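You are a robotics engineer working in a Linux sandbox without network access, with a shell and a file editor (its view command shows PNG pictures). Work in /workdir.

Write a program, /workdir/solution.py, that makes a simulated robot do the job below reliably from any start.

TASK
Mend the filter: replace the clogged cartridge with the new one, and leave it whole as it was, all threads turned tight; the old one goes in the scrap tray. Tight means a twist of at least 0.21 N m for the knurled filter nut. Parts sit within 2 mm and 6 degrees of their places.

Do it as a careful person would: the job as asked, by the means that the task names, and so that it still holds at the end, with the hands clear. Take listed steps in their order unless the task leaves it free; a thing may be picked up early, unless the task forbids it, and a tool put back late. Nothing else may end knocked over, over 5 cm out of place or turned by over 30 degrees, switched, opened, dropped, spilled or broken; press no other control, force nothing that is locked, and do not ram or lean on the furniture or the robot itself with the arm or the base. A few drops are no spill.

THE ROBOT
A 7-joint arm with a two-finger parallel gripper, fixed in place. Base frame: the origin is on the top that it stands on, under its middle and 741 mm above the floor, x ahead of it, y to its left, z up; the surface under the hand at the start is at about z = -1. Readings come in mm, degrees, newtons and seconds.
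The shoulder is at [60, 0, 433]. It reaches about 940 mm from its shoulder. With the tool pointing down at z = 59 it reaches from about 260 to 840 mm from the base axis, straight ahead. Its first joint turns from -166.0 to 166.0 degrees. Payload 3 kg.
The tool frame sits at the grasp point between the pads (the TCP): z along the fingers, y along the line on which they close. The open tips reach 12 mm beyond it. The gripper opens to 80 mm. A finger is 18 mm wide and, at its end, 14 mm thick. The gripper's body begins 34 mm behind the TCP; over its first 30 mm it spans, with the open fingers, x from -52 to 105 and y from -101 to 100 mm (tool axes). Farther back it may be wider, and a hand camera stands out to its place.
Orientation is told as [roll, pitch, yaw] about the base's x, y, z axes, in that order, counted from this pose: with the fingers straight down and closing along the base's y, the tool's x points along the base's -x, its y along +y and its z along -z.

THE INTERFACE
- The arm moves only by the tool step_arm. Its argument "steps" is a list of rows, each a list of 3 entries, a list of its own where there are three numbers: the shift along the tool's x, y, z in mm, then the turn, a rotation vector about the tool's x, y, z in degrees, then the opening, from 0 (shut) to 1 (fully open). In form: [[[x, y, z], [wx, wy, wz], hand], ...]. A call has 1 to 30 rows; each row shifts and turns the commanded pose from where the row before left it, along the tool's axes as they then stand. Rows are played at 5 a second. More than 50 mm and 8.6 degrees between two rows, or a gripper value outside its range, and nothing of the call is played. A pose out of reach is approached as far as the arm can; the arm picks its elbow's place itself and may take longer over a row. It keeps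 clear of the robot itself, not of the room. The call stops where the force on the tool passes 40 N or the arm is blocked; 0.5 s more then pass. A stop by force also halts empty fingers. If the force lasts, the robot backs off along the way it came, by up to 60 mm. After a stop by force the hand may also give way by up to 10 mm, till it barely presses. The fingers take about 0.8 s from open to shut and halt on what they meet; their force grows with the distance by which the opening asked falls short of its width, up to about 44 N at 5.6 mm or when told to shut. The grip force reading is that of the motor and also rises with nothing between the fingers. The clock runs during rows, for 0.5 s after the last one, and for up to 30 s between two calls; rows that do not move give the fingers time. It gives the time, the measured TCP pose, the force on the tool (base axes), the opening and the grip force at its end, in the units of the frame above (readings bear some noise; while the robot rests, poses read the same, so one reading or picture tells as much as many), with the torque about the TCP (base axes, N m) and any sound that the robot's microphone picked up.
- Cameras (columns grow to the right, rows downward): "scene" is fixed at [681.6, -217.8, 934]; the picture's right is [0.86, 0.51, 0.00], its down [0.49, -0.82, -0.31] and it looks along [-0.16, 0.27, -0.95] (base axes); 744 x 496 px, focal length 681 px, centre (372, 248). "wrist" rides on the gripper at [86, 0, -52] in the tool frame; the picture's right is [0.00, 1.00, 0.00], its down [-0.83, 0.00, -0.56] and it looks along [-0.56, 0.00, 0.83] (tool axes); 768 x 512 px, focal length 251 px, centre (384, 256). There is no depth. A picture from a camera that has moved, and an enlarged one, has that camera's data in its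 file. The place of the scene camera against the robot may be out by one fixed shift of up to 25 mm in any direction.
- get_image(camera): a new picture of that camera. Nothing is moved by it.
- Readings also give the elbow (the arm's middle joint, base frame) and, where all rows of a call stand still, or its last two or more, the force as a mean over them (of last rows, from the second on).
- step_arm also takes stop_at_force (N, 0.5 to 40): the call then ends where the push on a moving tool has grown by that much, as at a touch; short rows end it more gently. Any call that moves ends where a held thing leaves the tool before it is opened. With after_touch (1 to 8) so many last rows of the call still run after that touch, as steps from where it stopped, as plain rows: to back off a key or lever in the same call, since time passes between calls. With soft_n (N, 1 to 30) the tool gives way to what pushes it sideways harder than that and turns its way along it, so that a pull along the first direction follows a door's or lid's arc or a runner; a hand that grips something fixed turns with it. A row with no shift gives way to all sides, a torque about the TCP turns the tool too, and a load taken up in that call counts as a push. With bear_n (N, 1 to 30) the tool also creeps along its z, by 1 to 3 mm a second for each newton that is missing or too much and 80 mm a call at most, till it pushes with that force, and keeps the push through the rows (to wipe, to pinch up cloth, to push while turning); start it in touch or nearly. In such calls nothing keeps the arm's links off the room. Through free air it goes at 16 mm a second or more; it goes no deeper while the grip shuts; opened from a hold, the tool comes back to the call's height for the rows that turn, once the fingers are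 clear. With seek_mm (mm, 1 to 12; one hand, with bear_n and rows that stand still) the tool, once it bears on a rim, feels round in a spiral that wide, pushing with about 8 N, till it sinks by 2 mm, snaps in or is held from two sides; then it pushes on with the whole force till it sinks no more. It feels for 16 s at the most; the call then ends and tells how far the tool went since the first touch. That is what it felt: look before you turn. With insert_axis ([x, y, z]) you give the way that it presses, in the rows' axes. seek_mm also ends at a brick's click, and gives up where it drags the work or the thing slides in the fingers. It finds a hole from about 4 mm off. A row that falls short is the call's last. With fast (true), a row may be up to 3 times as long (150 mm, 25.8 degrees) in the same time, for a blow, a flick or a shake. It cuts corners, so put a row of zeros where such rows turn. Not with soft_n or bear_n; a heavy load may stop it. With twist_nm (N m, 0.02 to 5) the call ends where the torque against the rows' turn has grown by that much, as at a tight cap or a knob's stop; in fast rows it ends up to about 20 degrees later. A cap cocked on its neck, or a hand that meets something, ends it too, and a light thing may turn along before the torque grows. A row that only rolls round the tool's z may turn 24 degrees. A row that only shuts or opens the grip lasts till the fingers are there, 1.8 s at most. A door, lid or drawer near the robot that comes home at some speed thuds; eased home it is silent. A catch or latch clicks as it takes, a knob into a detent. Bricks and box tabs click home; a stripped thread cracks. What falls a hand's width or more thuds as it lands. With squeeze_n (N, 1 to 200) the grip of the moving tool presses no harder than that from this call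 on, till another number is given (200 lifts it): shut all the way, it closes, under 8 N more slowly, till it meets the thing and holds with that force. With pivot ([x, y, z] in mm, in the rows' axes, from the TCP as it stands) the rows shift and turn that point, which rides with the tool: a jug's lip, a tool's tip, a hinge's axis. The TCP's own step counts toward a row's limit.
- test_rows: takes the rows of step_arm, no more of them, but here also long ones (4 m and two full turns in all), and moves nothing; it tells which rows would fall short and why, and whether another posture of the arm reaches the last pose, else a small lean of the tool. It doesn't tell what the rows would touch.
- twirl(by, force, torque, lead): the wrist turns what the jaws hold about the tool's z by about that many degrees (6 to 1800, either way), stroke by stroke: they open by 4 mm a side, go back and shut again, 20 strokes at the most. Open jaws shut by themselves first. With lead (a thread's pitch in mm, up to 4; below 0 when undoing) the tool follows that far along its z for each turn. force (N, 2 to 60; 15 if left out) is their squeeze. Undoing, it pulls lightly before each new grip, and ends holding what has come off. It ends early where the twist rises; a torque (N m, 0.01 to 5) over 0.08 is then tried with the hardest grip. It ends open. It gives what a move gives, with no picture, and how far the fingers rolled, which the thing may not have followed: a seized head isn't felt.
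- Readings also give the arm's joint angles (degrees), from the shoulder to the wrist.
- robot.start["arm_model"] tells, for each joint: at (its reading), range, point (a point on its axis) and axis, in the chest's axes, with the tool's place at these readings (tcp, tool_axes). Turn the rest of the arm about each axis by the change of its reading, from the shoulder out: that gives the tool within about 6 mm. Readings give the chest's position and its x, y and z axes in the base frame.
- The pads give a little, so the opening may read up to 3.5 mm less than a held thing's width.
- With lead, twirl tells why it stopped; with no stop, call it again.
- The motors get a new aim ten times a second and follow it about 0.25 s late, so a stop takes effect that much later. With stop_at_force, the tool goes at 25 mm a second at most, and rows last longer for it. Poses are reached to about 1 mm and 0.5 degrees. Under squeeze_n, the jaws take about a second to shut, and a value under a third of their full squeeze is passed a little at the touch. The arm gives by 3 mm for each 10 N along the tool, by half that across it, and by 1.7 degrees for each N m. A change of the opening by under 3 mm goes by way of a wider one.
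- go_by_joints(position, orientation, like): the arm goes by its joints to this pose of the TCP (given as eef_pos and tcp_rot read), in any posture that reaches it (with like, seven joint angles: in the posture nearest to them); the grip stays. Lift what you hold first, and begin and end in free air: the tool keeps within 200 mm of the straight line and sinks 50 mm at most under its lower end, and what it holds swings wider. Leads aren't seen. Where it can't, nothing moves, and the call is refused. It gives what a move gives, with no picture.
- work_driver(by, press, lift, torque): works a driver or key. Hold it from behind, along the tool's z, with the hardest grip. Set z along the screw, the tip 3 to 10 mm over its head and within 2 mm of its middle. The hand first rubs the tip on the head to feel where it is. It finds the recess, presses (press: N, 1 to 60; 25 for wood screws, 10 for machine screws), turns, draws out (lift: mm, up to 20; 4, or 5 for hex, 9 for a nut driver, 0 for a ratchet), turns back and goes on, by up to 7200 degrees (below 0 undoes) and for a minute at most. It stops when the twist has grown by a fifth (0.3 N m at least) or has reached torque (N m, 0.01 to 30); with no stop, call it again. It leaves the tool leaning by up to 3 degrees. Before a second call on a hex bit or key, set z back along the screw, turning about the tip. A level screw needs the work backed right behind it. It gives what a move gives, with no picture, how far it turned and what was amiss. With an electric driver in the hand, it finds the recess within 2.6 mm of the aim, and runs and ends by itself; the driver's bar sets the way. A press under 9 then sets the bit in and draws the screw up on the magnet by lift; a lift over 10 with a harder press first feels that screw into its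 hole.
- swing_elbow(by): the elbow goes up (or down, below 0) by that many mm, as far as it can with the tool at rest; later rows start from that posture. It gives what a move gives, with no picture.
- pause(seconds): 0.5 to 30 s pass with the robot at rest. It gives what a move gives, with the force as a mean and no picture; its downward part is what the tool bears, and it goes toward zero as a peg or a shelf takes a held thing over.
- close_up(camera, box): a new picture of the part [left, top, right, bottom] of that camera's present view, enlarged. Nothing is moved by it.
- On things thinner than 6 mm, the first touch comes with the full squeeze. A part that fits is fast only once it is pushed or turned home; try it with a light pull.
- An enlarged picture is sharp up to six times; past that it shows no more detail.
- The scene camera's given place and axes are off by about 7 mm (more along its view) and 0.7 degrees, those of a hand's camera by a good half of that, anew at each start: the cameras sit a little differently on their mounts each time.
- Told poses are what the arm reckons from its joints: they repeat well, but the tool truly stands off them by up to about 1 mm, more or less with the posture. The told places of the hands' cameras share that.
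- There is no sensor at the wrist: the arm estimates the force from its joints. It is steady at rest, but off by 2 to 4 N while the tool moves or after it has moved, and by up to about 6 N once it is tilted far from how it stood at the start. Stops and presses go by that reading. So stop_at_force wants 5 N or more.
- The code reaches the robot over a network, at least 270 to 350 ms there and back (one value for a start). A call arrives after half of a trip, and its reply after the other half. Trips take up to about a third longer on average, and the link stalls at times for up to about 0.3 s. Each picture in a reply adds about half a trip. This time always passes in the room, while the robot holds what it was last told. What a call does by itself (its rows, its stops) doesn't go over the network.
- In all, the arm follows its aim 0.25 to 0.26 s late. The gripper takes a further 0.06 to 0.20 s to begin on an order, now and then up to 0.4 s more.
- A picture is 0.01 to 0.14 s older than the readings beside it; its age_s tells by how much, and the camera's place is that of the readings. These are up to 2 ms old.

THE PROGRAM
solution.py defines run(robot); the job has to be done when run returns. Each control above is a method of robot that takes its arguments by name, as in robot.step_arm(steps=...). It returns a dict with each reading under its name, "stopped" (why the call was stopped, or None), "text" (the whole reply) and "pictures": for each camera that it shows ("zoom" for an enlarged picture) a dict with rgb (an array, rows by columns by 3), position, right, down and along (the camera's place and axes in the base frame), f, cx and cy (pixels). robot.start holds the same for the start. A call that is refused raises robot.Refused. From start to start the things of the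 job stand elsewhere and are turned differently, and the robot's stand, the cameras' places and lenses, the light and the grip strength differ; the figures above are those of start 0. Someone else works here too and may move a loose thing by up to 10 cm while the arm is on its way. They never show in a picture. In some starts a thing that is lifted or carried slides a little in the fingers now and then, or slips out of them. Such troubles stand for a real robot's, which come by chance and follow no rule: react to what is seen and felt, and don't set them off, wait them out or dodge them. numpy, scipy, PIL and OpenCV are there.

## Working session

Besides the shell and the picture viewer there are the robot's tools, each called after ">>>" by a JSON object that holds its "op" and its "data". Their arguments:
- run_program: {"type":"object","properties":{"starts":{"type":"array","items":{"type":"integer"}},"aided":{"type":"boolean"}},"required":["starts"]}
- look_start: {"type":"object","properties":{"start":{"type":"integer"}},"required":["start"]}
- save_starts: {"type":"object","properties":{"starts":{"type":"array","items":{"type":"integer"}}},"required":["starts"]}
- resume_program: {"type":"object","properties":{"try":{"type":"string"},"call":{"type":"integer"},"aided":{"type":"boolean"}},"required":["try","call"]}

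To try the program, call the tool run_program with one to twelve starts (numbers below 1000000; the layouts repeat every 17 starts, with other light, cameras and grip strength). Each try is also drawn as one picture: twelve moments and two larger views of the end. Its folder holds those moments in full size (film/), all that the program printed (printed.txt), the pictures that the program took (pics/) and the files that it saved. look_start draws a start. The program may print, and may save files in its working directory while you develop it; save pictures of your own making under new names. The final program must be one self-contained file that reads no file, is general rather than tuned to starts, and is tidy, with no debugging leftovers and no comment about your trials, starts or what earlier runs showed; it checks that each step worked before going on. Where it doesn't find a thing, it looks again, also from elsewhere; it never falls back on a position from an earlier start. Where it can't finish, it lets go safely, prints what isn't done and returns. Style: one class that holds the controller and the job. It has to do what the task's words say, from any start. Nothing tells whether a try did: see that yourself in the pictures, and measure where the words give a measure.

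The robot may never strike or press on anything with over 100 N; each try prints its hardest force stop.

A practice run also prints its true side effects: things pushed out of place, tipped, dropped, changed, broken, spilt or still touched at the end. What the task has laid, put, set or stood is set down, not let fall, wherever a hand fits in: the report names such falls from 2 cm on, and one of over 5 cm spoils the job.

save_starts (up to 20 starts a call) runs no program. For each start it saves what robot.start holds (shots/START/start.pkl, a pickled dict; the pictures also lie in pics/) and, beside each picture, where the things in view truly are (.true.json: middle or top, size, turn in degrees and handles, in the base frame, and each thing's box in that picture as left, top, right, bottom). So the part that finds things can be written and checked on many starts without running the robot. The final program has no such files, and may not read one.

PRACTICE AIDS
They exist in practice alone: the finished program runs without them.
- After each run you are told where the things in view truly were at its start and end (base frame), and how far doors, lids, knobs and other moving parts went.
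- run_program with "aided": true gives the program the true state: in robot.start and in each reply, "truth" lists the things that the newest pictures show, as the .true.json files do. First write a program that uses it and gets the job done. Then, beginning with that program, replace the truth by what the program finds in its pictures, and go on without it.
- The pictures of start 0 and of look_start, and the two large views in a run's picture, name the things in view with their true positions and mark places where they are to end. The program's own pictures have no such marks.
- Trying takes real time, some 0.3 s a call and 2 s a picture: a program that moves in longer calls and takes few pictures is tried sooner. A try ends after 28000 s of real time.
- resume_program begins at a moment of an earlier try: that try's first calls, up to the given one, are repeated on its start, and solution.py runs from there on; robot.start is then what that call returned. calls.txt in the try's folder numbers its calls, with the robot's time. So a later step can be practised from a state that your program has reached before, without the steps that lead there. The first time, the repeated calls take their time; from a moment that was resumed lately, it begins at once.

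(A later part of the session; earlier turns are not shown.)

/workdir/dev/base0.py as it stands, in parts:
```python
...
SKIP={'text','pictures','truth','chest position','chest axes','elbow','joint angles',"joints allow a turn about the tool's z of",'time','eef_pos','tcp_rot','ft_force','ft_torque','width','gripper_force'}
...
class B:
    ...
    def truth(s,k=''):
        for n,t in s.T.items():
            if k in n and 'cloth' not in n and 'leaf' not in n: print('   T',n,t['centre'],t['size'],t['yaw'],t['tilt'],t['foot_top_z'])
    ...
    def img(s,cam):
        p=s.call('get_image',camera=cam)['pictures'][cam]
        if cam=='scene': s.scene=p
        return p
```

```bash
cd /workdir; grep -v "rel(0, 0, 0)(0, 0, 0)\|(0, 0, -20)" runs/006_start3/printed.txt | cut -c1-300
```

```text
1 pause  363.3 [660.0, -10.9, 125.8] [0.0, -0.1, 100.0] F [0.5, 0.1, 1.4] T [0.01, 0.08, 0.08] w 29.4 32.9 
3 step_ [660.2 -11.1 132. ] 364.9 [659.9, -11.1, 131.8] [0.1, -0.1, 100.0] F [1.8, 0.0, 0.4] T [0.02, 0.1, -0.06] w 29.4 33.2 
4 step_ [659.3  -9.2 132. ] 366.1 [659.9, -9.5, 131.9] [0.0, -0.1, 100.0] F [1.6, 0.0, 0.3] T [0.07, 0.09, 0.01] w 29.4 32.9 
5 step_ [659.3  -9.2 110. ] 368.4 [659.1, -8.8, 120.3] [0.0, 0.0, 100.0] F [0.8, 0.6, 0.7] T [0.1, 0.16, -0.03] w 29.4 33.1 {'stopped': 'stopped in row 8: the force on the tool changed by as much as was asked; the commanded pose now lies on the ro'}
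   T knurled filter nut [660.0, -11.0, 114.0] [30.0, 30.0, 16.0] -53.0 0 [106.0, 122.0]
7 step_ rel(0, 0, 0)(0, 0, 8)x25+0 374.7 [658.7, -12.9, 119.1] [-0.1, -0.3, -100.3] F [-6.3, -7.3, 5.9] T [0.11, 0.0, -0.06] w 29.4 32.9 
   T knurled filter nut [660.0, -11.0, 113.0] [30.0, 30.0, 16.0] 107.0 0 [105.0, 121.0]
11 step_ [660. -11. 120.] 381.3 [660.5, -10.9, 119.8] [0.0, -0.2, 99.6] F [0.9, -0.1, 1.0] T [-0.14, 0.27, -0.01] w 40.4 0.0 
13 step_ rel(0, 0, 0)(0, 0, 20)x10+0 386.0 [659.3, -11.0, 118.8] [0.0, 0.0, -100.6] F [-3.5, 0.5, 0.8] T [-0.02, -0.12, -0.09] w 29.2 32.8 
   T knurled filter nut [660.0, -11.0, 112.0] [30.0, 30.0, 16.0] -93.0 0 [104.0, 120.0]
17 step_ [660. -11. 119.] 392.1 [660.4, -11.9, 118.6] [0.0, 0.1, 99.2] F [1.4, -0.8, -0.2] T [0.1, 0.15, -0.02] w 40.2 0.0 
19 step_ rel(0, 0, 0)(0, 0, 20)x10+0 396.8 [659.3, -10.5, 117.3] [-0.1, 0.1, -100.6] F [-1.1, 2.4, 0.9] T [-0.15, -0.02, -0.02] w 28.7 33.3 
   T knurled filter nut [660.0, -11.0, 111.0] [30.0, 30.0, 16.0] 66.0 0 [103.0, 119.0]
23 step_ [660. -11. 118.] 402.8 [660.1, -11.5, 117.6] [0.1, 0.0, 99.6] F [-0.1, -0.6, 1.4] T [0.18, 0.06, -0.05] w 39.6 0.1 
25 step_ rel(0, 0, 0)(0, 0, 20)x10+0 407.3 [659.3, -10.9, 116.6] [-0.1, 0.0, -100.2] F [-4.5, 0.5, 1.1] T [0.06, -0.19, 0.12] w 29.2 33.1 
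   T knurled filter nut [660.0, -11.0, 111.0] [30.0, 30.0, 16.0] -134.0 0 [103.0, 119.0]
29 step_ [660. -11. 118.] 413.4 [660.4, -10.9, 117.6] [-0.1, 0.1, 99.5] F [1.0, -1.3, 1.4] T [0.11, -0.06, -0.06] w 40.3 0.1 
31 step_ rel(0, 0, 0)(0, 0, 20)x10+0 418.2 [659.3, -11.2, 117.5] [0.0, 0.0, -100.2] F [-0.1, -1.9, 1.6] T [0.05, 0.32, -0.11] w 29.1 32.5 
   T knurled filter nut [660.0, -11.0, 110.0] [30.0, 30.0, 16.0] 26.0 0 [102.0, 118.0]
35 step_ [660. -11. 117.] 424.3 [660.5, -10.4, 117.0] [0.0, -0.1, 99.6] F [0.1, -1.3, 1.1] T [-0.04, -0.1, -0.04] w 40.0 0.0 
37 step_ rel(0, 0, 0)(0, 0, 20)x10+0 429.1 [659.0, -11.7, 115.9] [-0.1, -0.1, -100.2] F [-2.2, -2.1, 1.7] T [0.17, 0.1, -0.09] w 28.7 33.0 
   T knurled filter nut [660.0, -11.0, 109.0] [30.0, 30.0, 16.0] -174.0 0 [101.0, 117.0]
41 step_ [660. -11. 116.] 435.4 [660.3, -11.5, 115.8] [-0.1, -0.1, 99.3] F [0.3, 0.2, 0.6] T [-0.1, -0.01, 0.04] w 39.6 0.0 
43 step_ rel(0, 0, 0)(0, 0, 20)x10+0 439.9 [659.7, -10.6, 114.9] [-0.2, 0.1, -100.7] F [-3.0, -0.5, 0.7] T [0.01, -0.05, -0.18] w 29.4 33.0 
   T knurled filter nut [660.0, -11.0, 109.0] [30.0, 30.0, 16.0] -15.0 0 [101.0, 117.0]
47 step_ [660. -11. 116.] 446.0 [660.0, -10.8, 116.3] [0.1, 0.0, 99.7] F [1.3, -1.0, 1.7] T [0.22, 0.11, 0.01] w 40.4 0.1 
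49 step_ rel(0, 0, 0)(0, 0, 20)x10+0 450.5 [659.3, -11.5, 115.2] [-0.1, 0.0, -100.7] F [-2.1, -0.3, 0.9] T [-0.04, 0.05, -0.05] w 29.1 32.9 
   T knurled filter nut [660.0, -11.0, 108.0] [30.0, 30.0, 16.0] 145.0 0 [100.0, 116.0]
53 step_ [660. -11. 115.] 456.6 [659.4, -10.6, 115.2] [0.0, -0.3, 99.4] F [0.0, -1.8, 1.8] T [0.11, -0.06, -0.18] w 40.0 0.1 
55 step_ rel(0, 0, 0)(0, 0, 20)x10+0 461.1 [659.3, -11.4, 114.6] [0.0, 0.3, -101.0] F [-2.4, -2.4, 1.2] T [0.06, 0.05, 0.03] w 28.6 32.8 
   T knurled filter nut [660.0, -11.0, 107.0] [30.0, 30.0, 16.0] -55.0 0 [99.0, 115.0]
59 step_ [660. -11. 114.] 467.4 [660.0, -10.8, 113.8] [-0.1, -0.2, 99.8] F [0.6, -0.6, 0.9] T [-0.01, 0.12, 0.06] w 39.6 0.0 
61 step_ rel(0, 0, 0)(0, 0, 20)x10+0 472.4 [659.0, -11.1, 112.9] [0.0, 0.1, -100.2] F [2.0, -1.0, 2.3] T [0.02, 0.06, -0.12] w 29.2 33.0 
   T knurled filter nut [660.0, -11.0, 107.0] [30.0, 30.0, 16.0] 105.0 0 [99.0, 115.0]
65 step_ [660. -11. 114.] 478.6 [660.2, -10.5, 114.0] [-0.3, -0.2, 99.6] F [-0.1, 0.1, 1.8] T [-0.09, 0.08, -0.06] w 40.3 0.1 
67 step_ rel(0, 0, 0)(0, 0, 20)x10+0 483.3 [659.5, -10.5, 113.2] [0.0, 0.1, -98.6] F [1.8, -2.2, 1.8] T [0.13, -0.02, -0.16] w 28.6 33.2 {'stopped': 'stopped in row 10: the torque grew by the amount asked; the commanded pose is now the measured one'}
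   T knurled filter nut [660.0, -11.0, 106.0] [30.0, 30.0, 16.0] -82.0 0 [98.0, 114.0]
69 pause  485.7 [659.4, -10.6, 113.1] [0.0, 0.1, -98.2] F [-1.2, -0.3, 2.0] T [0.06, -0.41, 0.1] w 28.6 33.4 
```

```bash
cd /workdir; tail -4 runs/006_start3/calls.txt; cat dev/base0.py - > solution.py <<'E'
def run(robot):
    b=B(robot); b.hand=0
    def turn(a,n=1,**k):
        r=robot.step_arm(steps=[[[0,0,0],[0,0,a],0]]*n,**k); print('turn',a*n,r['tcp_rot'][2],r['ft_torque'][2],r['width'],(r['stopped'] or '')[:50],r.get('sound'),[(t['yaw']) for t in r['truth'] if 'nut' in t['name']],[k for k in r if k not in SKIP and 'stop' not in k]); return r
    b.img('wrist')
    turn(20,8)
    for i in range(5): turn(5)
    for i in range(26): turn(2)
    for i in range(8): turn(8)
    b.img('wrist'); b.truth('nut')
E
```

```text
188 480.2 s step_arm
189 483.3 s step_arm
190 483.7 s get_image
191 485.7 s pause
```

>>> {"op": "resume_program", "data": {"try": "006_start3", "call": 188, "aided": true}}

```text
start 3: the program ran to its end; ended at 526 s after 42 calls; force stops 0; side effects: wf nut is still touched; picture: runs/007_start3/film.png
truly, at the start (base frame, mm): new cartridge middle [682.0, -107.0, 22.0], turned 48.0 degrees; filter cover middle [660.0, -11.0, 61.0], turned 0.0 degrees; knurled filter nut middle [660.0, -11.0, 106.0], turned 0.0 degrees; scrap tray top [526.0, -175.0, 3.0], turned 1.0 degrees; scrap tray middle [526.0, -175.0, 10.0], turned -179.0 degrees; red cloth middle [291.0, -97.0, 16.0], its own corners [[352.0, -107.0, -1.0], [280.0, -168.0, 1.0], [243.0, -73.0, -1.0], [242.0, -95.0, 59.0]], 20% lying open; blue cloth middle [291.0, 78.0, 15.0], its own corners [[288.0, 133.0, -1.0], [258.0, 89.0, -1.0], [294.0, -2.0, 1.0], [362.0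, 84.0, 0.0]], 24% lying open
truly, at the end (base frame, mm): filter cover middle [659.0, -12.0, 61.0], turned -4.0 degrees; knurled filter nut middle [660.0, -11.0, 106.0], turned -84.0 degrees; clogged cartridge middle [526.0, -175.0, 26.0], turned 0.0 degrees; scrap tray top [526.0, -175.0, 3.0], turned 1.0 degrees; filter leaflet middle [747.0, 204.0, 131.0], turned -17.0 degrees; scrap tray middle [526.0, -175.0, 10.0], turned -179.0 degrees; red cloth middle [291.0, -97.0, 16.0], its own corners [[352.0, -107.0, -1.0], [280.0, -168.0, 1.0], [243.0, -73.0, -1.0], [242.0, -95.0, 59.0]], 20% lying open; blue cloth middle [291.0, 78.0, 15.0], its own corners [[288.0, 133.0, -1.0], [258.0, 89.0, -1.0], [294.0, -2.0, 1.0], [362.0, 84.0, 0.0]], 24% lying open
turn 160 -60.2 0.06 29.2  None [-54.0] []
turn 5 -65.0 0.13 29.2  None [-59.0] []
turn 5 -70.2 0.17 29.2  None [-64.0] []
turn 5 -74.8 0.11 29.1  None [-68.0] []
turn 5 -80.2 -0.1 28.7  None [-68.0] []
turn 5 -85.0 0.07 28.6  None [-71.0] []
turn 2 -86.8 0.16 28.6  None [-72.0] []
turn 2 -88.7 0.14 28.6  None [-74.0] []
turn 2 -90.6 0.2 28.6  None [-75.0] []
turn 2 -92.4 0.28 28.6  None [-77.0] []
turn 2 -94.7 0.26 28.6  None [-78.0] []
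turn 2 -96.5 0.5 28.6  None [-80.0] []
turn 2 -98.5 0.37 28.6  None [-81.0] []
turn 2 -100.2 0.31 28.9  None [-81.0] []
turn 2 -102.5 0.31 29.0  None [-81.0] []
turn 2 -104.5 0.35 29.1  None [-82.0] []
turn 2 -106.4 0.26 29.2  None [-82.0] []
turn 2 -108.6 0.37 29.2  None [-82.0] []
turn 2 -110.5 0.31 29.2  None [-82.0] []
turn 2 -112.7 0.21 29.2  None [-82.0] []
turn 2 -114.8 0.3 29.2  None [-82.0] []
turn 2 -116.6 0.18 29.2  None [-82.0] []
turn 2 -118.6 0.02 29.1  None [-82.0] []
turn 2 -120.9 0.24 29.0  None [-82.0] []
turn 2 -123.0 0.04 28.9  None [-82.0] []
turn 2 -125.2 0.09 28.6  None [-82.0] []
turn 2 -126.7 0.31 28.6  None [-83.0] []
turn 2 -128.3 0.44 28.6  None [-83.0] []
turn 2 -130.2 0.42 28.6  None [-83.0] []
turn 2 -132.3 0.53 28.9  None [-83.0] []
turn 2 -134.4 0.27 28.9  None [-83.0] []
turn 2 -136.7 0.31 29.1  None [-84.0] []
turn 8 -144.6 0.13 29.4  None [-84.0] []
turn 8 -153.1 0.24 29.0  None [-84.0] []
turn 8 -160.8 0.19 28.7  None [-84.0] []
turn 8 -162.4 0.25 28.7  None [-84.0] ['out of reach, approached as far as the arm can']
turn 8 -162.5 0.2 28.7  None [-84.0] ['out of reach, approached as far as the arm can']
turn 8 -162.5 0.23 28.7  None [-84.0] ['out of reach, approached as far as the arm can']
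turn 8 -162.6 0.13 28.7  None [-84.0] ['out of reach, approached as far as the arm can']
turn 8 -162.5 0.1 28.7  None [-84.0] ['out of reach, approached as far as the arm can']
   T knurled filter nut [660.0, -11.0, 106.0] [30.0, 30.0, 16.0] -84.0 0 [98.0, 114.0]
```

```bash
cd /workdir; df -h . | tail -1; cat > dev/logwrap.py <<'E'


# ---- development logger
import json as _json
class _Log:
    def __init__(s, robot):
        s._r = robot; s.start = robot.start; s.Refused = robot.Refused; s.log = []; s.n = 0
        s._add('start', {}, robot.start)
    def _add(s, name, k, r):
        e = {a: b for a, b in r.items() if a not in ('pictures', 'text', 'arm_model', 'chest axes', 'chest position')}
        if e.get('truth'): e['truth'] = [t for t in e['truth'] if 'centre' in t]
        import inspect
        e.update(n=s.n, call=name, args={a: b for a, b in k.items() if a != 'steps'}, rows=len(k.get('steps', [])), pics=list(r.get('pictures', {})),
                 stack=[f.function for f in inspect.stack(0)[2:9] if 'solution' in f.filename])
        s.log.append(e); s.n += 1
    def __getattr__(s, name):
        def f(**k):
            r = getattr(s._r, name)(**k); s._add(name, k, r); return r
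        return f
_run = run
def run(robot):
    L = _Log(robot)
    try: _run(L)
    finally: _json.dump(L.log, open('log.json', 'w'), default=lambda o: o.tolist())
E
cat > dev/aided.py <<'E'
import numpy as np
from scipy.spatial.transform import Rotation
np.set_printoptions(precision=1,suppress=True,linewidth=200)
DOWN = np.diag([-1.0, 1.0, -1.0])
NAMES={'nut':'knurled filter nut','cover':'filter cover','keeper':'cartridge keeper','old':'clogged cartridge','new':'new cartridge','tray':'scrap tray'}
H={'nut':16,'cover':74,'keeper':15,'old':46,'new':46}; RAD={'nut':15,'cover':25,'keeper':16.5,'old':16,'new':16}
G={'nut':15,'cover':62,'keeper':17,'old':47.5,'new':47.5}; SEAT={'nut':98,'cover':24,'keeper':77,'old':31,'new':31}
OPEN={'nut':48,'cover':72,'keeper':44,'old':50,'new':50}
def axes(e): return Rotation.from_euler('xyz', e, degrees=True).as_matrix() @ DOWN
class Job:
    def __init__(s, robot):
        s.robot=robot; s.T={}; s.take(robot.start); s.pos,s.ang=s.measured(); s.opening=80
    def take(s,r):
        for t in r.get('truth') or []:
            if 'centre' in t: s.T[t['name']]=t
        if 'eef_pos' in r: s.r=r
        return r
    def measured(s):
        p=np.array(s.r['eef_pos']); e=np.array(s.r['tcp_rot']); g=np.degrees(np.arctan2(p[1],p[0]-60))-s.r['joint angles'][6]
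        e[2]+=360*round((g-e[2])/360); return p,e
    def move(s,pos=None,yaw=None,pitch=0,step=25,turn=8,opening=None,**k):
        if opening is not None: s.opening=opening
        pos=s.pos if pos is None else np.array(pos,float); ang=np.array([0,pitch,s.ang[2] if yaw is None else yaw])
        n=int(max(1,np.ceil(np.linalg.norm(pos-s.pos)/step),np.ceil(np.linalg.norm(ang-s.ang)/turn)))
        rows=[];R=axes(s.ang)
        for i in range(n):
            Rn=axes(s.ang+(ang-s.ang)*(i+1)/n)
            rows.append([(R.T@(pos-s.pos)/n).round(4).tolist(),Rotation.from_matrix(R.T@Rn).as_rotvec(degrees=True).round(4).tolist(),s.opening/80]); R=Rn
        for i in range(0,n,30):
            r=s.take(s.robot.step_arm(steps=rows[i:i+30],**k))
            if r['stopped'] or 'out of reach' in r['text']: break
        p,e=s.measured()
        if r['stopped'] and "row's line" in r['stopped']:
            d=pos-s.pos; f=(p-s.pos)@d/max(d@d,1e-9); s.pos=s.pos+f*d; s.ang=s.ang+f*(ang-s.ang)
        elif r['stopped'] or np.linalg.norm(p-pos)>3 or 'bear_n' in k:
            s.pos,s.ang=p,e; print('   stop',r['time'],r['stopped'],p)
        else: s.pos,s.ang=pos,ang
        return r['stopped']
    def z(s,z,**k): return s.move([*s.pos[:2],z],**k)
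    def grip(s,w): s.opening=w; s.take(s.robot.step_arm(steps=[[[0,0,0],[0,0,0],w/80]])); return s.r['width']
    def img(s,cam='wrist'): return s.take(s.robot.get_image(camera=cam))
    def zoom(s,p,r):
        P,e=s.measured(); R=axes(e); d=np.array([[0,1,0],[-.828,0,-.561],[-.561,0,.828]])@(R.T@(np.array(p)-P)-[86,0,-52])
        u,v=384+251*d[0]/d[2],256+251*d[1]/d[2]; h=int(np.clip(251*r/d[2],44,256))//2*2
        u=int(np.clip(u,1.5*h,768-1.5*h)); v=int(np.clip(v,h,512-h))
        s.take(s.robot.close_up(camera='wrist',box=[u-3*h//2,v-h,u+3*h//2,v+h]))
    def c(s,n): return np.array(s.T[NAMES[n]]['centre'])
    def obstacles(s,skip):
        P=[]; a=np.linspace(0,6.28,24)
        for n in H:
            if n!=skip and NAMES[n] in s.T:
                c=s.c(n); P.append(np.c_[c[0]+RAD[n]*np.cos(a),c[1]+RAD[n]*np.sin(a),a*0+c[2]+H[n]/2])
        P.append([[*s.rod,111]])
        P.append([[s.rod[0]+x,s.rod[1]+y,24] for x in range(-42,43,7) for y in range(-35,60,7)])
        if 'filter leaflet' in s.T:
            t=s.T['filter leaflet']; R=Rotation.from_euler('z',t['yaw'],degrees=True)
            P.append(R.apply([[x,-96.5+z*.51,z] for x in range(-210,211,10) for z in range(0,265,10)])+[*t['centre'][:2],0])
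        return np.vstack(P)
    def clearance(s,P,pos,yaw,w):
        q=(P-pos)@axes([0,0,yaw]); best=1e9
        for lo,hi in (([-10,-w/2-15,-40],[10,w/2+15,12]),([-11,-w/2-28,-40],[11,w/2+28,-12]),([-35,-102,-150],[35,102,-34]),([0,-18,-150],[115,18,-38])):
            best=min(best,np.linalg.norm(np.maximum(0,np.maximum(lo-q,q-hi)),axis=1).min())
        return best
    def best_yaw(s,n,pos):
        P=s.obstacles(n); ys=np.arange(-100,181,10)
        return ys[np.argmax([min(s.clearance(P,pos,y,OPEN[n]),25)-.02*abs(y) for y in ys])]
    def spot(s,n):
        best=None; L=s.obstacles(n)
        for dx in range(-260,200,15):
            for dy in range(-150,200,15):
                p=s.rod+[dx,dy]
                if not 380<np.linalg.norm(p)<770: continue
                d=min(np.linalg.norm(L[:,:2]-p,axis=1).min(),np.linalg.norm(s.c('tray')[:2]-p)-55,np.hypot(dx,dy)-50)
                sc=min(d,85)-.1*np.hypot(dx,dy)
                if best is None or sc>best[0]: best=sc,p
        return best[1]
    def held(s,n):
        p,e=s.measured(); t=s.T[NAMES[n]]; o=axes(e).T@(s.c(n)-p)
        print('   held',n,s.r['time'],o,'tilt',t['tilt'],'w',s.r['width'],s.r['gripper_force'])
        if s.r['width']<10:
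            print('LOST',n,t); s.take(s.robot.pause(seconds=3)); s.z(max(s.pos[2],200),opening=80); s.img(); s.img('scene'); print('LIES',s.T[NAMES[n]]); c=s.c(n)
            if c[2]>-10: s.move([c[0],c[1],200]); s.img(); s.zoom(c,50)
            raise KeyError
        return s.c(n)-p
    def pick(s,n):
        for i in range(4):
            c=s.c(n); g=np.array([c[0],c[1],c[2]-H[n]/2+G[n]]); y=s.best_yaw(n,g)
            s.move([*c[:2],150],y,opening=80); s.img()
            if np.linalg.norm(s.c(n)-c)>2: print('MOVED',n,c,s.c(n)); continue
            s.z(g[2]+35,opening=OPEN[n],stop_at_force=10); s.zoom(c,H[n]*.45+20)
            s.z(g[2],stop_at_force=8)
            if np.linalg.norm(s.c(n)-c)>2: print('MOVED LATE',n,c,s.c(n)); s.z(150); continue
            s.grip(0); s.held(n); s.z(128+G[n],step=15); s.held(n); return
    def park(s,n):
        p=s.c('tray')[:2] if n=='old' else s.spot(n); g=G[n]+(3 if n=='old' else -1)
        s.move([*p,s.pos[2]],s.best_yaw(n,[*p,g])); s.held(n); s.img()
        if n=='old' and np.linalg.norm(p-s.c('tray')[:2])>3: print('TRAY MOVED'); s.move([*s.c('tray')[:2],s.pos[2]])
        s.zoom(s.c(n),H[n]*.45+20)
        s.z(g+15,stop_at_force=10); s.held(n); s.z(g-8,step=2,stop_at_force=6); s.grip(OPEN[n]); s.z(150)
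    def pull(s,n):
        s.move([*s.rod,150],0,opening=OPEN[n]); s.zoom([*s.rod,75],60); s.z(SEAT[n]+G[n],stop_at_force=8); s.grip(0); s.held(n); s.z(125+G[n],step=8); s.held(n)
    def fit(s,n):
        s.move([s.rod[0]+25,s.rod[1],s.pos[2]],0); s.zoom([*s.rod,75],55); s.held(n)
        s.move([*s.rod,117+G[n]],0,step=10); s.zoom(s.c(n),H[n]*.45+20); o=s.held(n)
        s.move([*(s.rod-o[:2]),s.pos[2]])
        bottom=o[2]-H[n]/2; seat=106 if n=='nut' else SEAT[n]
        for i in range(4):
            s.z(seat-bottom-5,step=3,stop_at_force=6); s.held(n)
            b=s.c(n)[2]-H[n]/2; print('   bottom',b)
            if b<seat+1.5: break
            s.move(bear_n=8,seek_mm=4); print(s.r['text'].split('chest axes')[1][50:])
        if n!='nut': s.grip(OPEN[n]); s.z(150); s.zoom([*s.rod,75],60)
    def job(s):
        s.rod=s.c('nut')[:2]; X,Y=s.rod
        s.move([X-170,Y-70,320],0); s.img(); s.move([X-100,Y+20,320],0); s.img()
        for dx,dy,z,y in ((0,0,230,0),(0,-60,150,0),(0,0,135,-100),(0,0,135,0),(0,0,135,90),(0,0,135,180)):
            s.move([X+dx,Y+dy,z],y); s.img(); s.zoom([X,Y,85],55)
        s.move(yaw=-90,opening=44); s.img('scene')
        s.move(yaw=0); s.take(s.robot.close_up(camera='wrist',box=[264,290,504,450])); s.move(yaw=-100)
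        for i in range(14):
            s.z(min(113+i*.78,121),step=5); s.grip(0); s.move(yaw=125,turn=20)
            if i>=9:
                st=s.z(s.pos[2]+8,step=2,stop_at_force=6)
                if not st: break
            s.grip(42); s.move(yaw=-100,turn=20)
        s.held('nut'); s.z(143); s.held('nut'); s.park('nut')
        for n in ('cover','keeper','old'): s.pull(n); s.park(n)
        for n in ('new','keeper','cover','nut'): s.pick(n); s.fit(n)
        p=s.pos.copy(); s.z(p[2]-1); s.move(yaw=-100,turn=8)
        for i in range(14):
            s.grip(42); s.move([*s.rod,s.c('nut')[2]+7]); s.move(yaw=125,turn=20)
            if i%3==0: s.zoom(s.c('nut'),30)
            s.grip(0)
            if s.move(yaw=-100,turn=15,twist_nm=.3): break
        for tw in (.45,.8):
            s.grip(42); s.move([*s.rod,113]); s.move(yaw=45,turn=20); s.grip(0); print(tw,s.move(yaw=-45,turn=3,twist_nm=tw),s.r['tcp_rot'],s.r['ft_torque'],s.T[NAMES['nut']]['yaw'],s.r['text'].split('chest axes')[1][50:])
        s.grip(50); s.z(140); s.zoom([X,Y,85],55); s.z(250)
def run(robot):
    try: Job(robot).job()
    except KeyError as e: print('abort',e)
E
cat dev/aided.py dev/logwrap.py > solution.py
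```

```text
/dev/vda        252G  1.5G   80G   2% /
```

>>> {"op": "run_program", "data": {"starts": [0,5,13], "aided": true}}

```text
start 0: the program ran to its end; ended at 213 s after 110 calls; force stops 0; side effects: none; picture: runs/008_start0/film.png
truly, at the start (base frame, mm): new cartridge middle [553.0, -78.0, 22.0], turned 94.0 degrees; filter cover middle [610.0, 39.0, 61.0], turned 0.0 degrees; knurled filter nut middle [610.0, 39.0, 106.0], turned 0.0 degrees; scrap tray top [460.0, 49.0, 3.0], turned 180.0 degrees; scrap tray middle [460.0, 49.0, 10.0], turned 0.0 degrees; red cloth middle [241.0, -47.0, 16.0], its own corners [[302.0, -57.0, -1.0], [230.0, -118.0, 1.0], [193.0, -23.0, -1.0], [192.0, -45.0, 59.0]], 20% lying open; filter leaflet middle [648.0, 293.0, 131.0], turned -16.0 degrees; blue cloth middle [241.0, 128.0, 15.0], its own corners [[238.0, 183.0, -1.0], [208.0, 139.0, -1.0], [244.0, 48.0, 1.0], [312.0, 134.0, 0.0]], 24% lying open
truly, at the end (base frame, mm): new cartridge middle [553.0, -78.0, 22.0], turned 94.0 degrees; cartridge keeper middle [529.0, -40.0, 6.0], turned 43.0 degrees; filter cover middle [665.0, -97.0, 36.0], turned 0.0 degrees; knurled filter nut middle [739.0, -7.0, 7.0], turned -9.0 degrees; clogged cartridge middle [610.0, 39.0, 54.0], turned 0.0 degrees; scrap tray top [460.0, 49.0, 3.0], turned 180.0 degrees; scrap tray middle [460.0, 49.0, 10.0], turned 0.0 degrees; red cloth middle [241.0, -47.0, 16.0], its own corners [[302.0, -57.0, -1.0], [230.0, -118.0, 1.0], [193.0, -23.0, -1.0], [192.0, -45.0, 59.0]], 20% lying open; filter leaflet middle [648.0, 293.0, 131.0], turned -16.0 degrees
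   held nut 147.9 [1.7 1.1 6.3] tilt 1 w 29.4 43.9
   held nut 149.0 [1.2 0.9 6.9] tilt 0 w 29.4 44.3
   held nut 152.7 [ 0.8 -0.9  7.1] tilt 0 w 29.4 44.2
   held nut 159.2 [ 0.9 -1.3  6.7] tilt 0 w 29.4 44.0
   held cover 173.7 [ 0.1 -1.  24.5] tilt 0 w 49.7 43.8
   held cover 177.1 [ 0.  -0.5 24.2] tilt 0 w 49.7 44.1
   held cover 179.2 [ 0.4 -0.7 23.8] tilt 0 w 49.7 43.8
   held cover 185.4 [ 0.5 -1.2 24.8] tilt 0 w 49.7 44.5
   held keeper 198.6 [ 0.3 -1.3 10. ] tilt 0 w 21.1 45.0
   held keeper 200.7 [ 0.9 -1.  10.5] tilt 0 w 21.1 44.3
   stop 203.5 stopped in row 9: the held thing left the tool; the commanded pose is now the measured one [ 459.  -107.7  142.3]
   held keeper 203.5 [-70.1  68.3 135.9] tilt 0 w 0.0 32.5
LOST keeper {'name': 'cartridge keeper', 'centre': [529.0, -40.0, 6.0], 'size': [33.0, 33.0, 15.0], 'yaw': 43.0, 'tilt': 0, 'foot_top_z': [-1.0, 14.0]}
LIES {'name': 'cartridge keeper', 'centre': [529.0, -40.0, 6.0], 'size': [33.0, 33.0, 15.0], 'yaw': 43.0, 'tilt': 0, 'foot_top_z': [-1.0, 14.0]}
abort

start 5: the program ran to its end; ended at 165 s after 86 calls; force stops 0; side effects: none; picture: runs/008_start5/film.png
truly, at the start (base frame, mm): new cartridge middle [668.0, -38.0, 22.0], turned 154.0 degrees; filter cover middle [760.0, 89.0, 61.0], turned 0.0 degrees; knurled filter nut middle [760.0, 89.0, 106.0], turned 0.0 degrees; scrap tray top [610.0, 99.0, 3.0], turned 180.0 degrees; blue cloth middle [391.0, 178.0, 15.0], its own corners [[388.0, 233.0, -1.0], [358.0, 189.0, -1.0], [394.0, 98.0, 1.0], [462.0, 184.0, 0.0]], 24% lying open; scrap tray middle [610.0, 99.0, 10.0], turned 0.0 degrees; red cloth middle [391.0, 3.0, 16.0], its own corners [[452.0, -7.0, -1.0], [380.0, -68.0, 1.0], [343.0, 27.0, -1.0], [342.0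, 5.0, 59.0]], 20% lying open
truly, at the end (base frame, mm): new cartridge middle [668.0, -38.0, 22.0], turned 154.0 degrees; filter cover middle [760.0, 89.0, 61.0], turned 0.0 degrees; knurled filter nut middle [586.0, -16.0, 7.0], turned 0.0 degrees; scrap tray top [610.0, 99.0, 3.0], turned 180.0 degrees; scrap tray middle [610.0, 99.0, 10.0], turned 0.0 degrees; red cloth middle [391.0, 3.0, 16.0], its own corners [[452.0, -7.0, -1.0], [380.0, -68.0, 1.0], [343.0, 27.0, -1.0], [342.0, 5.0, 59.0]], 20% lying open; blue cloth middle [391.0, 178.0, 15.0], its own corners [[388.0, 233.0, -1.0], [358.0, 189.0, -1.0], [394.0, 98.0, 1.0], [462.0, 184.0, 0.0]], 24% lying open; filter leaflet middle [817.0, 324.0, 131.0], turned 13.0 degrees
   held nut 151.6 [ 0.  -0.3  6.2] tilt 0 w 29.4 41.3
   held nut 152.6 [-0.4 -0.6  6.3] tilt 0 w 29.4 41.0
   held nut 156.7 [-25.9  15.3 136. ] tilt 0 w 0.0 27.0
LOST nut {'name': 'knurled filter nut', 'centre': [586.0, -16.0, 7.0], 'size': [30.0, 30.0, 16.0], 'yaw': 0.0, 'tilt': 0, 'foot_top_z': [-1.0, 15.0]}
LIES {'name': 'knurled filter nut', 'centre': [586.0, -16.0, 7.0], 'size': [30.0, 30.0, 16.0], 'yaw': 0.0, 'tilt': 0, 'foot_top_z': [-1.0, 15.0]}
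abort

start 13: the program ran to its end; ended at 165 s after 86 calls; force stops 0; side effects: none; picture: runs/008_start13/film.png
truly, at the start (base frame, mm): new cartridge middle [642.0, 126.0, 22.0], turned -94.0 degrees; filter cover middle [660.0, 39.0, 61.0], turned 0.0 degrees; knurled filter nut middle [660.0, 39.0, 106.0], turned 0.0 degrees; scrap tray top [510.0, 49.0, 3.0], turned 180.0 degrees; filter leaflet middle [636.0, 311.0, 131.0], turned 15.0 degrees; scrap tray middle [510.0, 49.0, 10.0], turned 0.0 degrees; blue cloth middle [291.0, 128.0, 15.0], its own corners [[288.0, 183.0, -1.0], [258.0, 139.0, -1.0], [294.0, 48.0, 1.0], [362.0, 134.0, 0.0]], 24% lying open
truly, at the end (base frame, mm): new cartridge middle [642.0, 126.0, 22.0], turned -94.0 degrees; filter cover middle [660.0, 39.0, 61.0], turned 0.0 degrees; knurled filter nut middle [658.0, -48.0, 7.0], turned -7.0 degrees; scrap tray top [510.0, 49.0, 3.0], turned 180.0 degrees; scrap tray middle [510.0, 49.0, 10.0], turned 0.0 degrees; filter leaflet middle [636.0, 311.0, 131.0], turned 15.0 degrees; red cloth middle [291.0, -48.0, 16.0], its own corners [[352.0, -57.0, -1.0], [280.0, -119.0, 1.0], [243.0, -23.0, -1.0], [241.0, -45.0, 59.0]], 20% lying open; blue cloth middle [291.0, 128.0, 15.0], its own corners [[288.0, 183.0, -1.0], [258.0, 139.0, -1.0], [294.0, 48.0, 1.0], [362.0, 134.0, 0.0]], 24% lying open
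   held nut 150.8 [-0.6  0.6  7.8] tilt 0 w 29.2 41.2
   held nut 151.8 [-0.4  0.4  7.8] tilt 0 w 29.2 40.6
   stop 156.5 stopped in row 20: the held thing left the tool; the commanded pose is now the measured one [655.8 -71.6 143.8]
   held nut 156.5 [  5.1  22.8 136.8] tilt 0 w 0.0 30.8
LOST nut {'name': 'knurled filter nut', 'centre': [658.0, -48.0, 7.0], 'size': [30.0, 30.0, 16.0], 'yaw': -7.0, 'tilt': 0, 'foot_top_z': [-1.0, 15.0]}
LIES {'name': 'knurled filter nut', 'centre': [658.0, -48.0, 7.0], 'size': [30.0, 30.0, 16.0], 'yaw': -7.0, 'tilt': 0, 'foot_top_z': [-1.0, 15.0]}
abort
```

```bash
cd /workdir; ls runs/008_start0; python3 - <<'E'
s=open('dev/aided.py').read()
s=s.replace("""            print('LOST',n,t); s.take(s.robot.pause(seconds=3)); s.z(max(s.pos[2],200),opening=80); s.img(); s.img('scene'); print('LIES',s.T[NAMES[n]]); c=s.c(n)
            if c[2]>-10: s.move([c[0],c[1],200]); s.img(); s.zoom(c,50)
            raise KeyError""","""            s.z(max(s.pos[2],200),opening=80); s.img(); t=s.T[NAMES[n]]; print('LOST',n,p,t['centre'],t['tilt']); c=s.c(n)
            if t['tilt']<5: raise IndexError
            if c[2]>-10: s.move([c[0],c[1],200]); s.img(); s.zoom(c,50); s.move(yaw=90); s.img(); s.zoom(c,50)
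            raise KeyError""")
s=s.replace("""        print('   held',n,s.r['time'],o,'tilt',t['tilt'],'w',s.r['width'],s.r['gripper_force'])""","""        if s.r['width']>10 and (t['tilt']>1 or np.linalg.norm(o-[0,0,G[n]-H[n]/2])>2.3): print('   held',n,s.r['time'],o,'tilt',t['tilt'],'w',s.r['width'])""")
s=s.replace("s.pos,s.ang=p,e; print('   stop',r['time'],r['stopped'],p)","s.pos,s.ang=p,e\n            if 'left the' not in r['text'] and 'torque grew' not in r['text']: print('   stop',r['time'],r['stopped'],p)")
s=s.replace("; print('   bottom',b)","").replace("s.move(bear_n=8,seek_mm=4);","print('seek',n,b,s.c(n)-[*s.rod,0]); s.move(bear_n=8,seek_mm=4);")
a=s.index("        s.held('nut'); s.z(143)"); b=s.index("        p=s.pos.copy(); s.z(p[2]-1)")
s=s[:a]+'''        def do(n,first,then):
            for i in range(4):
                try: first(n); then(n); return
                except IndexError: first=s.pick
        do('nut',lambda n:(s.z(143),s.held(n)),s.park)
        for n in ('cover','keeper','old'): do(n,s.pull,s.park)
        for n in ('new','keeper','cover','nut'): do(n,s.pick,s.fit)
'''+s[b:]
s=s.replace("print(tw,s.move(yaw=-45,turn=3,twist_nm=tw),s.r['tcp_rot'],s.r['ft_torque'],s.T[NAMES['nut']]['yaw'],s.r['text'].split('chest axes')[1][50:])","y0=s.T[NAMES['nut']]['yaw']; print('tighten',tw,bool(s.move(yaw=-45,turn=3,twist_nm=tw)),s.r['tcp_rot'][2],s.r['ft_torque'][2],y0,s.T[NAMES['nut']]['yaw'],s.r['gripper_force'],'crack' in s.r['text'])")
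open('dev/aided.py','w').write(s)
E
cat dev/aided.py dev/logwrap.py > solution.py; python3 - <<'E'
import json
L=json.load(open('/workdir/runs/008_start0/log.json'))
for e in L:
    if e.get('stopped') and 'left' in e['stopped']: print({k:v for k,v in e.items() if k!='truth'})
E
```

```text
calls.txt
film
film.png
log.json
pics
printed.txt
solution.py
{'stopped': 'stopped in row 9: the held thing left the tool; the commanded pose is now the measured one', 'time': 203.5, 'eef_pos': [459.0, -107.7, 142.3], 'tcp_rot': [-0.2, 0.1, -0.1], 'ft_force': [0.5, 0.0, -0.1], 'ft_torque': [-0.08, -0.04, 0.11], 'width': 0.0, 'gripper_force': 32.5, 'joint angles': [-15.7, 17.1, 0.4, 152.0, -1.6, 11.0, -13.7], 'elbow': [225.1, -45.9, 711.1], "joints allow a turn about the tool's z of": [180.0, -240.0], 'heard': 'thud', 'stopped in row 9': 'the held thing left the tool; the commanded pose is now the measured one', 'n': 103, 'call': 'step_arm', 'args': {}, 'rows': 9, 'pics': [], 'stack': ['move', 'park', 'job', 'run', 'run']}
```

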